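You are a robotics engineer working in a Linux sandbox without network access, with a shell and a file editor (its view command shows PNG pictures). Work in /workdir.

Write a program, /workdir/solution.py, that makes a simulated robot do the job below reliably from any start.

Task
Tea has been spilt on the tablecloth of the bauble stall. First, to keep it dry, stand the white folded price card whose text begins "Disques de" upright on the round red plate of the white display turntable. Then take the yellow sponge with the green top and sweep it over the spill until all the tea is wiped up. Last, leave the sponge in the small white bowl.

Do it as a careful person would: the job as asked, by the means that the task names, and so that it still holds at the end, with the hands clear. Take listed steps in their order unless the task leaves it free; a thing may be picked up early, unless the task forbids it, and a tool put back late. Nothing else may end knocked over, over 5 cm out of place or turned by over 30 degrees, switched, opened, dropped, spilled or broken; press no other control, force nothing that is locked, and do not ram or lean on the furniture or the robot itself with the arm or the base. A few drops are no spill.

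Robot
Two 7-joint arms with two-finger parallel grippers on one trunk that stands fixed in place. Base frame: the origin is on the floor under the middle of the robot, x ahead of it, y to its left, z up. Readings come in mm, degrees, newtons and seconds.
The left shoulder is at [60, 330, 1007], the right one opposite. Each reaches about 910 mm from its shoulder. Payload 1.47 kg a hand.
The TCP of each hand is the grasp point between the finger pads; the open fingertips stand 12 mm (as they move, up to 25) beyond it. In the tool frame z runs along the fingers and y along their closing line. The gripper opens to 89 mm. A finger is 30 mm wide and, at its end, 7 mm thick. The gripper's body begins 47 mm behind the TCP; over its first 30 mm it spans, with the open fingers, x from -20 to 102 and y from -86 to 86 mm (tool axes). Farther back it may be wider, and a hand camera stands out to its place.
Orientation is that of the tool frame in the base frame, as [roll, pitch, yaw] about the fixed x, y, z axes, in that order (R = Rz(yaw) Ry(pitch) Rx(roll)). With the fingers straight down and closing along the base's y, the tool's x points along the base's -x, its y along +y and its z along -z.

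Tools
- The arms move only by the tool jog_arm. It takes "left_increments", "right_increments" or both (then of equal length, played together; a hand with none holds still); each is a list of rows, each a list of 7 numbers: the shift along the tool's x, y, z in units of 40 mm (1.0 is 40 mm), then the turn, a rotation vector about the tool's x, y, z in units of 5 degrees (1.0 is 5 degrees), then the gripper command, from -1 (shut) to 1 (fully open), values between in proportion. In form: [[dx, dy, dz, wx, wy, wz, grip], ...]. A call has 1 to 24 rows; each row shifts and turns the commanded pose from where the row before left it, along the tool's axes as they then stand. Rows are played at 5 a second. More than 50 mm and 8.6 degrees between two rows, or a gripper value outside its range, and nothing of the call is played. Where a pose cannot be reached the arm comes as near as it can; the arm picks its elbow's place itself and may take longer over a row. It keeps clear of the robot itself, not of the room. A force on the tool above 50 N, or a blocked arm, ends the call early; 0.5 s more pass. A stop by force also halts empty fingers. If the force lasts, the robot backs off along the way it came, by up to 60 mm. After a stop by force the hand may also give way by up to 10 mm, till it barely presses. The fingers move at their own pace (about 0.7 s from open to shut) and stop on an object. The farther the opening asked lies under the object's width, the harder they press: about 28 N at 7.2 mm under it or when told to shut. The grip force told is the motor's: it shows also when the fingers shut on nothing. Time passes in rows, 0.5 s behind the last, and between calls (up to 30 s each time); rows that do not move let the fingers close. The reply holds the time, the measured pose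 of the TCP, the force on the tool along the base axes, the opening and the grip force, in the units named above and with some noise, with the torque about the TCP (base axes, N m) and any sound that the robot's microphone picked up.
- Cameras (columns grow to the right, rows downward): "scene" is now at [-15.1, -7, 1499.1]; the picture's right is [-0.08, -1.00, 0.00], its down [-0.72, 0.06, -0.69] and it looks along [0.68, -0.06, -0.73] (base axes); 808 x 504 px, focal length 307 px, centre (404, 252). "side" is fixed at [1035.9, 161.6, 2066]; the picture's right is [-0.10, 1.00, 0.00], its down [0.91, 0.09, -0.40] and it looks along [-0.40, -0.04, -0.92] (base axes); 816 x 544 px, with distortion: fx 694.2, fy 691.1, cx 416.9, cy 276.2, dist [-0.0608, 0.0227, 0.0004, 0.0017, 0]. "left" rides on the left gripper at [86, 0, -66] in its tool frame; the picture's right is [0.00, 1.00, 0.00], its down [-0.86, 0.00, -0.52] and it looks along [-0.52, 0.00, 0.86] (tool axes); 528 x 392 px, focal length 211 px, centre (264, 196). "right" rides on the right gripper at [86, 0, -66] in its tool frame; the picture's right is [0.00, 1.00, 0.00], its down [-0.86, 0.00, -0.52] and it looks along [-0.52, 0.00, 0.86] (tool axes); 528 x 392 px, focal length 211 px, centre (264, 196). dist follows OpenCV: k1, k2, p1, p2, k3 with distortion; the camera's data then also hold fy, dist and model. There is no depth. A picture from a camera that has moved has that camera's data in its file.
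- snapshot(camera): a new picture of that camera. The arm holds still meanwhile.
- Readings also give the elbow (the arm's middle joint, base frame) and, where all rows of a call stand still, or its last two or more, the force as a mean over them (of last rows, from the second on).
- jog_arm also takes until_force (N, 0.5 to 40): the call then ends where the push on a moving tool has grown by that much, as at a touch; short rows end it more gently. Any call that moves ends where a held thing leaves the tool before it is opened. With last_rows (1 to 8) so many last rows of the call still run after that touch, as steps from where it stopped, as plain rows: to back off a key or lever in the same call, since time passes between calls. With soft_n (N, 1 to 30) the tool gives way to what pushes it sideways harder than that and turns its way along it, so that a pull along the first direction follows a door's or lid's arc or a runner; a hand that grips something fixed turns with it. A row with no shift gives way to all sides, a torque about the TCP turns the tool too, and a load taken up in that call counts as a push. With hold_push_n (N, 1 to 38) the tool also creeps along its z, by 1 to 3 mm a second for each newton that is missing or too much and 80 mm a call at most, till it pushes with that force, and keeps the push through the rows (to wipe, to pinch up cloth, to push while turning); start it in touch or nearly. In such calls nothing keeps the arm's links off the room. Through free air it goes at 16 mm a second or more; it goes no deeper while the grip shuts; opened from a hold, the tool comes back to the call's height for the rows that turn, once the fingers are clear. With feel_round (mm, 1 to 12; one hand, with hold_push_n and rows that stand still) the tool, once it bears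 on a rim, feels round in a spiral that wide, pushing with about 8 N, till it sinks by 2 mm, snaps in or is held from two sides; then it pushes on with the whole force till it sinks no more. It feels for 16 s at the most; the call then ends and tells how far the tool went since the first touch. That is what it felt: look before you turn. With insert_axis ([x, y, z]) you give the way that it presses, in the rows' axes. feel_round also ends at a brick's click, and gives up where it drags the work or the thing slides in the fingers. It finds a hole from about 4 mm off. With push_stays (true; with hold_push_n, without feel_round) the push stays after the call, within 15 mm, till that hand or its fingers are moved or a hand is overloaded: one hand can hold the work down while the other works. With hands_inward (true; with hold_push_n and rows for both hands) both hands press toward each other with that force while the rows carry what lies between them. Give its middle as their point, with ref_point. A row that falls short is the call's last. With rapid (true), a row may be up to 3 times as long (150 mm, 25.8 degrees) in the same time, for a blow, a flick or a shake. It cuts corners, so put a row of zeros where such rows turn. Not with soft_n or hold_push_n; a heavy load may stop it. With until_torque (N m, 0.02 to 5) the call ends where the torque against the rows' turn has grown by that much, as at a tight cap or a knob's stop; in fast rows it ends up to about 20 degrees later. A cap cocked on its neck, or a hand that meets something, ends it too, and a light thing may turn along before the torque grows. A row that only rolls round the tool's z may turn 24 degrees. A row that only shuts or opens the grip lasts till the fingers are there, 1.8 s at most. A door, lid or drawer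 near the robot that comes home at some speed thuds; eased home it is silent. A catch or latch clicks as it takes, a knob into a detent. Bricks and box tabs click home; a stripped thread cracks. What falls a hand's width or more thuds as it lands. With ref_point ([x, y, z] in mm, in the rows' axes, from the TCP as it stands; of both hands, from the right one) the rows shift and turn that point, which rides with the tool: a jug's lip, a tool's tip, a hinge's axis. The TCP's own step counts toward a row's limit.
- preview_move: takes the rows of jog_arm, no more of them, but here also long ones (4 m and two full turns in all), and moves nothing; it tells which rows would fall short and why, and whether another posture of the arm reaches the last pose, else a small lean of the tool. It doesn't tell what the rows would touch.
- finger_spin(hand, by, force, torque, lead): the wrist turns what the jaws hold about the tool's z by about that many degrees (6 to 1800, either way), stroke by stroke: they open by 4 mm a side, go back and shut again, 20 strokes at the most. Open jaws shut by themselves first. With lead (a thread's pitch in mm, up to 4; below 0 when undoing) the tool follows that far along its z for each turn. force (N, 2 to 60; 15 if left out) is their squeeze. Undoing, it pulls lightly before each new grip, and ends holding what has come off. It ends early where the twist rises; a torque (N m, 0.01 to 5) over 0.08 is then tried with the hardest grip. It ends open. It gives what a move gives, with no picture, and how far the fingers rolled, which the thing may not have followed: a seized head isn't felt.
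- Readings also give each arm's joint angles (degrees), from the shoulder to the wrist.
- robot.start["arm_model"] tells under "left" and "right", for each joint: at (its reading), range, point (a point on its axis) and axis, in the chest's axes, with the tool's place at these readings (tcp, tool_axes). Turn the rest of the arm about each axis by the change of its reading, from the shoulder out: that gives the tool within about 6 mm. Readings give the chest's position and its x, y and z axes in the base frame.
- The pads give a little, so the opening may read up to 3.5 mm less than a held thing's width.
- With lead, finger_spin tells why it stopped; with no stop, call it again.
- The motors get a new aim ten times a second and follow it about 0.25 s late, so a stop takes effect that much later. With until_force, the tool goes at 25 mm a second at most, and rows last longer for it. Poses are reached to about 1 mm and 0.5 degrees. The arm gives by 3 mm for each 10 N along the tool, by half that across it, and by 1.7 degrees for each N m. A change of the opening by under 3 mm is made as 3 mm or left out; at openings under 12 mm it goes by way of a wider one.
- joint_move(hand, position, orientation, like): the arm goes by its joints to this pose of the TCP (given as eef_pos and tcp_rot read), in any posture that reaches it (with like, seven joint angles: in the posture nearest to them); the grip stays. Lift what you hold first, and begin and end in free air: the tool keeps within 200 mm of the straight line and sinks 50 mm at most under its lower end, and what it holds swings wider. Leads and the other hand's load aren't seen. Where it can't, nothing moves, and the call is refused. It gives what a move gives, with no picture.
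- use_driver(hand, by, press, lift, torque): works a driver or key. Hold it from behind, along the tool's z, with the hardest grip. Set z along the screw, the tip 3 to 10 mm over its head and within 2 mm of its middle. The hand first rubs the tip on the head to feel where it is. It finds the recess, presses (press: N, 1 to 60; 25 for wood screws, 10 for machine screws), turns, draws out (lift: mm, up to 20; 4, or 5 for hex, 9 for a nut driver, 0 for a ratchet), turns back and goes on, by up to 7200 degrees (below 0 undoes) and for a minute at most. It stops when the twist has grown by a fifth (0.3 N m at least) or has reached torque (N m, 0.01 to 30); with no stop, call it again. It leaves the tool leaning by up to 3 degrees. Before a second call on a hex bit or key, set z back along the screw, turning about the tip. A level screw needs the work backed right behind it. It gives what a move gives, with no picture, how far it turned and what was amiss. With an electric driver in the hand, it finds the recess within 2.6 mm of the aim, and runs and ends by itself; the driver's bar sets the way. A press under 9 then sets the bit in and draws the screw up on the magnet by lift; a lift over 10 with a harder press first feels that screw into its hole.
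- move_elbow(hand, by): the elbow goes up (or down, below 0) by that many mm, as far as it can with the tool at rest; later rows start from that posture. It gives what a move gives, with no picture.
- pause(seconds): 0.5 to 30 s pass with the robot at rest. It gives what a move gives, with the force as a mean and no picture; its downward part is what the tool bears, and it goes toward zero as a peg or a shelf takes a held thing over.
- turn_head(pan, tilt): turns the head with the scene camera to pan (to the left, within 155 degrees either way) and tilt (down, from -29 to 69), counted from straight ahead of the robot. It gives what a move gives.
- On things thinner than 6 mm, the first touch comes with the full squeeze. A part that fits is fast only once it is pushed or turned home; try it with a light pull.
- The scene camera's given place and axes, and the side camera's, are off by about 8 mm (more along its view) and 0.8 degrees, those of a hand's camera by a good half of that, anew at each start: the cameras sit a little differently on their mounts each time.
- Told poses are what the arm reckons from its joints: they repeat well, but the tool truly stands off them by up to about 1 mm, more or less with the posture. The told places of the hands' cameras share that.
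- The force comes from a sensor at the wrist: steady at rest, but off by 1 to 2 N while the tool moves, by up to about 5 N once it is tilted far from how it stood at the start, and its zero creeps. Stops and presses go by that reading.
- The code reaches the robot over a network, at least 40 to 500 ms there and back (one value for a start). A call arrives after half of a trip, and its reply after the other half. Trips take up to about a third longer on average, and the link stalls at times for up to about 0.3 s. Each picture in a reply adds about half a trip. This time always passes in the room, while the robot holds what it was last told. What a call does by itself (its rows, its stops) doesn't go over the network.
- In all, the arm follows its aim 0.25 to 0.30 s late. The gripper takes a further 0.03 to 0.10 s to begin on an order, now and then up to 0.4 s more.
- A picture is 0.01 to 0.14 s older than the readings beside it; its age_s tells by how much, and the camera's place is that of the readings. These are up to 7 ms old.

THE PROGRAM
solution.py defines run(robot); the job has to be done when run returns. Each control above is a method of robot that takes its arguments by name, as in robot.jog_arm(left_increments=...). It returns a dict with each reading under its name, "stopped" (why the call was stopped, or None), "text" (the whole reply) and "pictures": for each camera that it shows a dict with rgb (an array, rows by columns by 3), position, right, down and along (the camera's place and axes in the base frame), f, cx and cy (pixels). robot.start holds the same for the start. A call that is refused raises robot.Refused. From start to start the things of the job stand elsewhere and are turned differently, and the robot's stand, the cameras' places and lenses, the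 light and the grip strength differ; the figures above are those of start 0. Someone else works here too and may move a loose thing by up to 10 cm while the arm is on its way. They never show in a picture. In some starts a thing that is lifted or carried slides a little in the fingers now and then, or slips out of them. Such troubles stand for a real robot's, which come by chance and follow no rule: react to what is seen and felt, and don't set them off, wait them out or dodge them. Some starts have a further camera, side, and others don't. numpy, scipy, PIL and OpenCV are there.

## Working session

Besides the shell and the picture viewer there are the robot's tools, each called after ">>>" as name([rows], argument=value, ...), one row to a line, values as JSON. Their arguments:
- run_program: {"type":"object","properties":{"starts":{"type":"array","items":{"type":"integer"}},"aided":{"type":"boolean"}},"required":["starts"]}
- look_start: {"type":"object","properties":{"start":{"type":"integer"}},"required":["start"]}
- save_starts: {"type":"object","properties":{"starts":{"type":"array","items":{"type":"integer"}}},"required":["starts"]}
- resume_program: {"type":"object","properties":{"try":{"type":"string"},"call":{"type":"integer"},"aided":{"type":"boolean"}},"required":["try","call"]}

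Start 0 reads:
t: 0.0
left_eef_pos: [398.8, 234.6, 1049.9]
left_tcp_rot: [-179.9, 0.0, 180.0]
left_force: [0.0, 0.0, 0.0]
left_wrist_torque: [0.0, 0.0, 0.0]
left_opening: 88.8
left_grasp_force: 0.0
left_joint angles: [36.2, -26.1, -16.5, 127.2, -7.3, 78.0, -157.1]
left_elbow: [1.0, 392.1, 1291.8]
right_eef_pos: [359.3, -155.8, 1084.3]
right_tcp_rot: [-180.0, 0.0, 179.9]
right_force: [0.0, 0.0, 0.0]
right_wrist_torque: [0.0, 0.0, 0.0]
right_opening: 88.8
right_grasp_force: 0.1
right_joint angles: [58.5, -27.9, -21.5, 122.0, -9.9, 84.4, -139.6]
right_elbow: [27.0, -420.2, 1289.1]
chest position: [0.1, -0.1, 1006.9]
chest axes: [[1.0, -0.0002, 0.0], [0.0002, 1.0, 0.0], [0.0, 0.0, 1.0]]
head pan, tilt: [-4.6, 46.6]
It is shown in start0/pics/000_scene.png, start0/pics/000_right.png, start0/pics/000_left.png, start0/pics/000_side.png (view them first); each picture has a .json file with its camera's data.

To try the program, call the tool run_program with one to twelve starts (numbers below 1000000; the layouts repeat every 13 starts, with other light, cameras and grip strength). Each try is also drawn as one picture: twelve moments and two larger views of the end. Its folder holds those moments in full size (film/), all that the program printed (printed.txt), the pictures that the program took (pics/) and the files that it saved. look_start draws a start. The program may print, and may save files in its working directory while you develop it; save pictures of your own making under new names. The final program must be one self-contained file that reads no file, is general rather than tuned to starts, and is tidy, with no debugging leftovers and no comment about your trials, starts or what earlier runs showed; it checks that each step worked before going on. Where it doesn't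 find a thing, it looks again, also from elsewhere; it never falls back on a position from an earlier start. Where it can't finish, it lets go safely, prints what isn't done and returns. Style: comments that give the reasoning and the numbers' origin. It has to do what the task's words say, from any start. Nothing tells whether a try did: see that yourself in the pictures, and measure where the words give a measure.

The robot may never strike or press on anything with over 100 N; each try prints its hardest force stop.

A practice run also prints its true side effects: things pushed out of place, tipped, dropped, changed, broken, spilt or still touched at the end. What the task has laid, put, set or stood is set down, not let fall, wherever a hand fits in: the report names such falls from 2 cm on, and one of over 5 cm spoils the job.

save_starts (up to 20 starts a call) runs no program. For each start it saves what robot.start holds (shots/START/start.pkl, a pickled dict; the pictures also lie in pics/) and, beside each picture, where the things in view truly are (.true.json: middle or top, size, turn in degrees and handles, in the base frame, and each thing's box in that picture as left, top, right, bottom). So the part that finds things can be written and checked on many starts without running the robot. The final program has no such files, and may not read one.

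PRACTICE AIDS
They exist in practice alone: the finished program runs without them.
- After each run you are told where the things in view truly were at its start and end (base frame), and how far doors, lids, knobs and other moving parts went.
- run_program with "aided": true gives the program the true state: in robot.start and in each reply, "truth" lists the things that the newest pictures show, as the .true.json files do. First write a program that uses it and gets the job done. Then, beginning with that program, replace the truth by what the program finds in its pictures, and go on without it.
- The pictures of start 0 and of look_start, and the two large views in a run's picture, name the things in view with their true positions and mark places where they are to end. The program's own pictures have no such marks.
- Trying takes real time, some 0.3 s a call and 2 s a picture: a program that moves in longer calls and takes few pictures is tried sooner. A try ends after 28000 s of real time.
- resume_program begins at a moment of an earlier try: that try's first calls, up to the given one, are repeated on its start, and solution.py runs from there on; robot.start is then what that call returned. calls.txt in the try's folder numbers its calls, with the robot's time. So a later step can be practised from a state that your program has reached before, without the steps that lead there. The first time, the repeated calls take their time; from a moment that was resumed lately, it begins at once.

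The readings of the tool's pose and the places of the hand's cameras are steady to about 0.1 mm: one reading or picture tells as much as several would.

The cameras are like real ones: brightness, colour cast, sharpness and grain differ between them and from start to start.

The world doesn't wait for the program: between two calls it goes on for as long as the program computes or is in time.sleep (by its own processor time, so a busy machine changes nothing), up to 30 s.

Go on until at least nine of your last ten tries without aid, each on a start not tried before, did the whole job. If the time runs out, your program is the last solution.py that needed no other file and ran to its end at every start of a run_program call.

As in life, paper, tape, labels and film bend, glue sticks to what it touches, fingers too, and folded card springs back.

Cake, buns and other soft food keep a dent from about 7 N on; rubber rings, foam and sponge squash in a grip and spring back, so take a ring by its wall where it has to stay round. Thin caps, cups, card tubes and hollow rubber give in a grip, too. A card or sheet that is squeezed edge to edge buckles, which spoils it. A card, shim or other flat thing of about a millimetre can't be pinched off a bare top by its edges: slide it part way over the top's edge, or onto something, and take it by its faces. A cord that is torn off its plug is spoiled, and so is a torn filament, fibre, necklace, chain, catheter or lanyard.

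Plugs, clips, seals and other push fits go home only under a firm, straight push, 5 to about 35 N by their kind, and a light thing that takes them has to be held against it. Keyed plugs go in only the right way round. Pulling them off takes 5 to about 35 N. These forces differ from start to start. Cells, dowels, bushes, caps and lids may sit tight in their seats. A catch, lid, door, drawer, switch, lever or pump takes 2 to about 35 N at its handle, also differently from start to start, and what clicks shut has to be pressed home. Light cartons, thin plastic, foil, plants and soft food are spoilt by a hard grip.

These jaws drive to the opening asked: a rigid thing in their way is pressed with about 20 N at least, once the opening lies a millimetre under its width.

```bash
cd /workdir; ls -laR . | head -50; cat start0/pics/*.json; nproc; free -g; python3 -c "import cv2, scipy, numpy, sys; print(cv2.__version__, scipy.__version__, numpy.__version__, sys.version)"; pip list 2>/dev/null
```

```text
.:
total 16
drwxr-xr-x  4 agent agent 4096 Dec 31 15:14 .
drwxr-xr-x 22 root  root  4096 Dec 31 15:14 ..
drwxr-xr-x  2 agent agent 4096 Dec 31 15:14 pics
drwxr-xr-x  3 agent agent 4096 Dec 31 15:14 start0

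./pics:
total 8
drwxr-xr-x 2 agent agent 4096 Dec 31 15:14 .
drwxr-xr-x 4 agent agent 4096 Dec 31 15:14 ..

./start0:
total 12
drwxr-xr-x 3 agent agent 4096 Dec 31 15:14 .
drwxr-xr-x 4 agent agent 4096 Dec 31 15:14 ..
drwxr-xr-x 2 agent agent 4096 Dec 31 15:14 pics

./start0/pics:
total 1880
drwxr-xr-x 2 agent agent   4096 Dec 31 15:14 .
drwxr-xr-x 3 agent agent   4096 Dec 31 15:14 ..
-rw-r--r-- 1 agent agent    194 Jan  1  1970 000_left.json
-rw-r--r-- 1 agent agent 292774 Jan  1  1970 000_left.png
-rw-r--r-- 1 agent agent    195 Jan  1  1970 000_right.json
-rw-r--r-- 1 agent agent 328153 Jan  1  1970 000_right.png
-rw-r--r-- 1 agent agent    195 Jan  1  1970 000_scene.json
-rw-r--r-- 1 agent agent 625426 Jan  1  1970 000_scene.png
-rw-r--r-- 1 agent agent    275 Jan  1  1970 000_side.json
-rw-r--r-- 1 agent agent 645841 Jan  1  1970 000_side.png
{"position": [312.2, 234.5, 1117.2], "right": [-0.0014, 1.0, -0.001], "down": [0.8563, 0.0017, 0.5165], "along": [0.5166, -0.0001, -0.8563], "f": 210.7, "cx": 264.0, "cy": 196.0, "age_s": 0.038}{"position": [272.8, -155.5, 1151.0], "right": [-0.0003, 1.0, -0.0001], "down": [0.8565, 0.0002, 0.5163], "along": [0.5163, 0.0002, -0.8565], "f": 210.7, "cx": 264.0, "cy": 196.0, "age_s": 0.051}{"position": [-15.1, -7.0, 1499.1], "right": [-0.0806, -0.9967, 0.0], "down": [-0.7246, 0.0586, -0.6866], "along": [0.6844, -0.0554, -0.727], "f": 307.1, "cx": 404.0, "cy": 252.0, "age_s": 0.043}{"position": [1035.9, 161.6, 2066.0], "right": [-0.0977, 0.9952, 0.0], "down": [0.9129, 0.0896, -0.3983], "along": [-0.3964, -0.0389, -0.9173], "f": 694.2, "cx": 416.9, "cy": 276.2, "fy": 691.1, "dist": [-0.0608, 0.0227, 0.0004, 0.0017, 0], "model": "radial", "age_s": 0.067}2
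               total        used        free      shared  buff/cache   available
Mem:               3           0           3           0           0           3
Swap:              0           0           0
4.12.0 1.16.1 2.3.5 3.13.15 (main, Aug  5 2026, 12:25:43) [GCC 15.3.0]
```

View /workdir/start0/pics/000_scene.png

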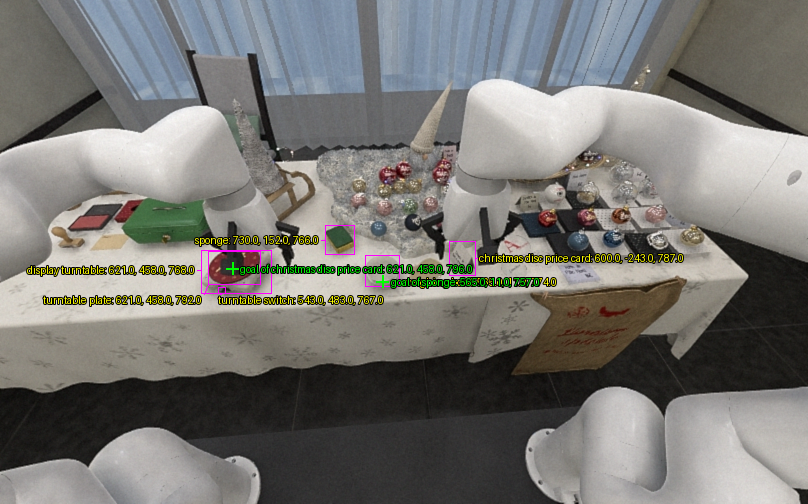

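View /workdir/start0/pics/000_side.png

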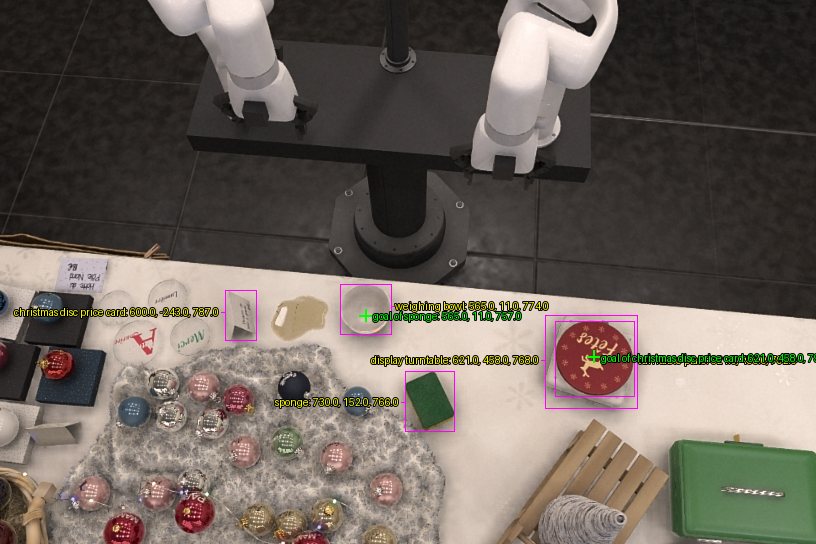

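View /workdir/start0/pics/000_left.png

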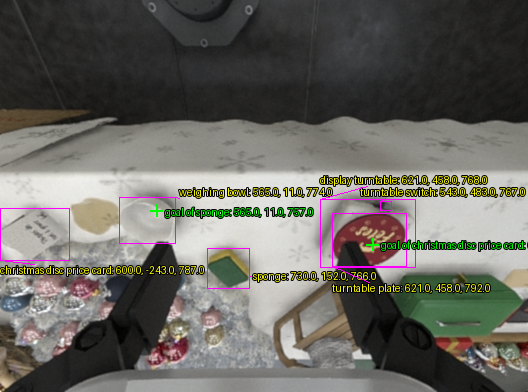

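View /workdir/start0/pics/000_right.png

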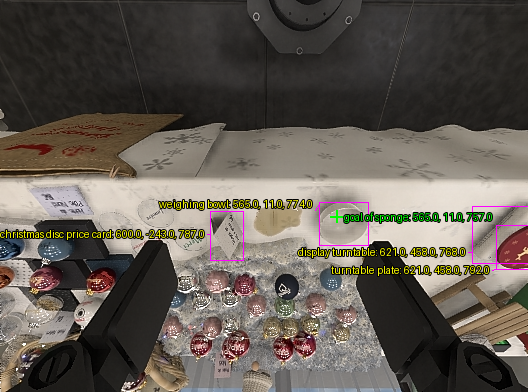

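>>> save_starts(starts=[0,1,2,3,4,5,6,7,8,9,10,11,12,13,14,15,16,17,18,19])

```text
shots/0: start.pkl, pics/000_scene.true.json, pics/000_right.true.json, pics/000_left.true.json, pics/000_side.true.json
shots/1: start.pkl, pics/000_scene.true.json, pics/000_right.true.json, pics/000_left.true.json, pics/000_side.true.json
shots/2: start.pkl, pics/000_scene.true.json, pics/000_right.true.json, pics/000_left.true.json, pics/000_side.true.json
shots/3: start.pkl, pics/000_scene.true.json, pics/000_right.true.json, pics/000_left.true.json, pics/000_side.true.json
shots/4: start.pkl, pics/000_scene.true.json, pics/000_right.true.json, pics/000_left.true.json, pics/000_side.true.json
shots/5: start.pkl, pics/000_scene.true.json, pics/000_right.true.json, pics/000_left.true.json, pics/000_side.true.json
shots/6: start.pkl, pics/000_scene.true.json, pics/000_right.true.json, pics/000_left.true.json, pics/000_side.true.json
shots/7: start.pkl, pics/000_scene.true.json, pics/000_right.true.json, pics/000_left.true.json, pics/000_side.true.json
shots/8: start.pkl, pics/000_scene.true.json, pics/000_right.true.json, pics/000_left.true.json, pics/000_side.true.json
shots/9: start.pkl, pics/000_scene.true.json, pics/000_right.true.json, pics/000_left.true.json, pics/000_side.true.json
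shots/10: start.pkl, pics/000_scene.true.json, pics/000_right.true.json, pics/000_left.true.json, pics/000_side.true.json
shots/11: start.pkl, pics/000_scene.true.json, pics/000_right.true.json, pics/000_left.true.json, pics/000_side.true.json
shots/12: start.pkl, pics/000_scene.true.json, pics/000_right.true.json, pics/000_left.true.json, pics/000_side.true.json
shots/13: start.pkl, pics/000_scene.true.json, pics/000_right.true.json, pics/000_left.true.json, pics/000_side.true.json
shots/14: start.pkl, pics/000_scene.true.json, pics/000_right.true.json, pics/000_left.true.json, pics/000_side.true.json
shots/15: start.pkl, pics/000_scene.true.json, pics/000_right.true.json, pics/000_left.true.json, pics/000_side.true.json
shots/16: start.pkl, pics/000_scene.true.json, pics/000_right.true.json, pics/000_left.true.json, pics/000_side.true.json
shots/17: start.pkl, pics/000_scene.true.json, pics/000_right.true.json, pics/000_left.true.json, pics/000_side.true.json
shots/18: start.pkl, pics/000_scene.true.json, pics/000_right.true.json, pics/000_left.true.json, pics/000_side.true.json
shots/19: start.pkl, pics/000_scene.true.json, pics/000_right.true.json, pics/000_left.true.json, pics/000_side.true.json
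```

```bash
cd /workdir; ls -R shots/0; cat shots/0/pics/000_scene.true.json; echo; cat shots/0/pics/000_side.true.json; python3 -c "
import pickle
d=pickle.load(open('shots/0/start.pkl','rb'))
for k,v in d.items():
    if k=='pictures':
        for c,p in v.items(): print(c,{a:(b if a!='rgb' else b.shape) for a,b in p.items()})
    else: print(k,':',v)
"
```

```text
shots/0:
pics
start.pkl

shots/0/pics:
000_left.json
000_left.png
000_left.true.json
000_right.json
000_right.png
000_right.true.json
000_scene.json
000_scene.png
000_scene.true.json
000_side.json
000_side.png
000_side.true.json
{"time_s": 0.0, "things": [{"name": "christmas disc price card", "centre": [600.0, -243.0, 787.0], "size": [74.0, 51.0, 74.0], "yaw": -159.0, "tilt": 0, "foot_top_z": [750.0, 824.0], "box": [449, 241, 475, 275]}, {"name": "turntable", "top": [621.0, 458.0, 796.0], "size": [110.0, 110.0], "yaw": -103.0}, {"name": "sponge", "centre": [730.0, 152.0, 766.0], "corners": [[784.0, 148.0, 779.0], [754.0, 200.0, 753.0], [676.0, 155.0, 753.0], [706.0, 104.0, 753.0]], "top_z": 782.0, "box": [325, 225, 354, 254]}, {"name": "weighing bowl", "centre": [565.0, 11.0, 774.0], "size": [100.0, 98.0, 49.0], "yaw": -149.0, "tilt": 0, "foot_top_z": [750.0, 799.0], "box": [365, 255, 399, 286]}, {"name": "turntable switch", "centre": [543.0, 483.0, 767.0], "moves": "slides", "axis": [-0.23, -0.97, 0.0], "now": 0.0, "shut_open": [0.0, 14.0], "box": [218, 287, 225, 293]}, {"name": "turntable plate", "centre": [621.0, 458.0, 792.0], "moves": "turns", "axis": [0.0, 0.0, 1.0], "pivot": [621.0, 458.0, 750.0], "now": 0.0, "shut_open": [0.0, 360.0], "box": [208, 251, 260, 284]}, {"name": "display turntable", "centre": [621.0, 458.0, 768.0], "size": [150.0, 150.0, 36.0], "yaw": -103.0, "tilt": 0, "foot_top_z": [750.0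, 786.0], "box": [201, 250, 271, 293]}]}
{"time_s": 0.0, "things": [{"name": "christmas disc price card", "centre": [600.0, -243.0, 787.0], "size": [74.0, 51.0, 74.0], "yaw": -159.0, "tilt": 0, "foot_top_z": [750.0, 824.0], "box": [225, 290, 256, 340]}, {"name": "turntable", "top": [621.0, 458.0, 796.0], "size": [110.0, 110.0], "yaw": -103.0}, {"name": "sponge", "centre": [730.0, 152.0, 766.0], "corners": [[784.0, 148.0, 779.0], [754.0, 200.0, 753.0], [676.0, 155.0, 753.0], [706.0, 104.0, 753.0]], "top_z": 782.0, "box": [405, 371, 454, 431]}, {"name": "weighing bowl", "centre": [565.0, 11.0, 774.0], "size": [100.0, 98.0, 49.0], "yaw": -149.0, "tilt": 0, "foot_top_z": [750.0, 799.0], "box": [340, 284, 391, 334]}, {"name": "turntable switch", "centre": [543.0, 483.0, 767.0], "moves": "slides", "axis": [-0.23, -0.97, 0.0], "now": 0.0, "shut_open": [0.0, 14.0]}, {"name": "turntable plate", "centre": [621.0, 458.0, 792.0], "moves": "turns", "axis": [0.0, 0.0, 1.0], "pivot": [621.0, 458.0, 750.0], "now": 0.0, "shut_open": [0.0, 360.0], "box": [555, 321, 634, 396]}, {"name": "display turntable", "centre": [621.0, 458.0, 768.0], "size": [150.0, 150.0, 36.0], "yaw": -103.0, "tilt": 0, "foot_top_z": [750.0, 786.0], "box": [545, 315, 637, 408]}]}stopped : None
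text : t: 0.0
left_eef_pos: [398.8, 234.6, 1049.9]
left_tcp_rot: [-179.9, 0.0, 180.0]
left_force: [0.0, 0.0, 0.0]
left_wrist_torque: [0.0, 0.0, 0.0]
left_opening: 88.8
left_grasp_force: 0.0
left_joint angles: [36.2, -26.1, -16.5, 127.2, -7.3, 78.0, -157.1]
left_elbow: [1.0, 392.1, 1291.8]
right_eef_pos: [359.3, -155.8, 1084.3]
right_tcp_rot: [-180.0, 0.0, 179.9]
right_force: [0.0, 0.0, 0.0]
right_wrist_torque: [0.0, 0.0, 0.0]
right_opening: 88.8
right_grasp_force: 0.1
right_joint angles: [58.5, -27.9, -21.5, 122.0, -9.9, 84.4, -139.6]
right_elbow: [27.0, -420.2, 1289.1]
chest position: [0.1, -0.1, 1006.9]
chest axes: [[1.0, -0.0002, 0.0], [0.0002, 1.0, 0.0], [0.0, 0.0, 1.0]]
head pan, tilt: [-4.6, 46.6]
t : 0.0
left_eef_pos : [398.8, 234.6, 1049.9]
left_tcp_rot : [-179.9, 0.0, 180.0]
left_force : [0.0, 0.0, 0.0]
left_wrist_torque : [0.0, 0.0, 0.0]
left_opening : 88.8
left_grasp_force : 0.0
left_joint angles : [36.2, -26.1, -16.5, 127.2, -7.3, 78.0, -157.1]
left_elbow : [1.0, 392.1, 1291.8]
right_eef_pos : [359.3, -155.8, 1084.3]
right_tcp_rot : [-180.0, 0.0, 179.9]
right_force : [0.0, 0.0, 0.0]
right_wrist_torque : [0.0, 0.0, 0.0]
right_opening : 88.8
right_grasp_force : 0.1
right_joint angles : [58.5, -27.9, -21.5, 122.0, -9.9, 84.4, -139.6]
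right_elbow : [27.0, -420.2, 1289.1]
chest position : [0.1, -0.1, 1006.9]
chest axes : [[1.0, -0.0002, 0.0], [0.0002, 1.0, 0.0], [0.0, 0.0, 1.0]]
head pan, tilt : [-4.6, 46.6]
scene {'position': array([ -15.1,   -7. , 1499.1]), 'right': array([-0.0806, -0.9967,  0.    ]), 'down': array([-0.7246,  0.0586, -0.6866]), 'along': array([ 0.6844, -0.0554, -0.727 ]), 'f': 307.1, 'cx': 404.0, 'cy': 252.0, 'age_s': 0.043, 'rgb': (504, 808, 3)}
right {'position': array([ 272.8, -155.5, 1151. ]), 'right': array([-3.e-04,  1.e+00, -1.e-04]), 'down': array([8.565e-01, 2.000e-04, 5.163e-01]), 'along': array([ 5.163e-01,  2.000e-04, -8.565e-01]), 'f': 210.7, 'cx': 264.0, 'cy': 196.0, 'age_s': 0.051, 'rgb': (392, 528, 3)}
left {'position': array([ 312.2,  234.5, 1117.2]), 'right': array([-0.0014,  1.    , -0.001 ]), 'down': array([0.8563, 0.0017, 0.5165]), 'along': array([ 5.166e-01, -1.000e-04, -8.563e-01]), 'f': 210.7, 'cx': 264.0, 'cy': 196.0, 'age_s': 0.038, 'rgb': (392, 528, 3)}
side {'position': array([1035.9,  161.6, 2066. ]), 'right': array([-0.0977,  0.9952,  0.    ]), 'down': array([ 0.9129,  0.0896, -0.3983]), 'along': array([-0.3964, -0.0389, -0.9173]), 'f': 694.2, 'cx': 416.9, 'cy': 276.2, 'fy': 691.1, 'dist': array([-0.0608,  0.0227,  0.0004,  0.0017,  0.    ]), 'model': 'radial', 'age_s': 0.067, 'rgb': (544, 816, 3)}
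arm_model : {'left': {'at': [36.24, -26.13, -16.53, 127.22, -7.3, 78.04, -157.14], 'range': [[-175.0, 175.0], [-116.0, 118.0], [-175.0, 175.0], [-3.0, 181.0], [-175.0, 175.0], [-95.0, 178.0], [-175.0, 175.0]], 'point': [[60.0, 330.0, 0.0], [60.0, 330.0, 0.0], [-44.1, 406.3, 263.1], [1.2, 391.6, 285.2], [328.5, 264.4, 289.6], [328.5, 264.4, 289.6], [398.6, 234.9, 192.6]], 'axis': [[0.0, 0.0, -1.0], [0.5912, 0.8065, 0.0], [0.3552, -0.2603, -0.8978], [0.3607, 0.9242, -0.1253], [-0.9016, 0.3799, 0.2068], [0.3882, 0.9216, -0.0009], [0.0, 0.001, 1.0]], 'slides': [False, False, False, False, False, False, False], 'tcp': [398.6, 234.7, 42.8], 'tool_axes': [[-1.0, -0.0004, 0.0], [-0.0004, 1.0, -0.001], [0.0, -0.001, -1.0]]}, 'right': {'at': [58.52, -27.91, -21.49, 121.96, -9.9, 84.38, -139.62], 'range': [[-175.0, 175.0], [-116.0, 118.0], [-175.0, 175.0], [-3.0, 181.0], [-175.0, 175.0], [-95.0, 178.0], [-175.0, 175.0]], 'point': [[60.0, -330.0, 0.0], [60.0, -330.0, 0.0], [-11.6, -447.0, 258.9], [27.3, -420.2, 281.8], [301.6, -205.0, 324.1], [301.6, -205.0, 324.1], [359.5, -155.8, 227.1]], 'axis': [[0.0, 0.0, 1.0], [-0.8529, 0.5222, 0.0], [-0.2444, -0.3992, 0.8837], [-0.6245, 0.762, 0.1715], [0.7587, 0.6439, -0.0983], [-0.647, 0.7625, 0.0004], [-0.0005, 0.0001, -1.0]], 'slides': [False, False, False, False, False, False, False], 'tcp': [359.4, -155.8, 77.3], 'tool_axes': [[-1.0, 0.0011, 0.0005], [0.0011, 1.0, 0.0001], [-0.0005, 0.0001, -1.0]]}}
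```

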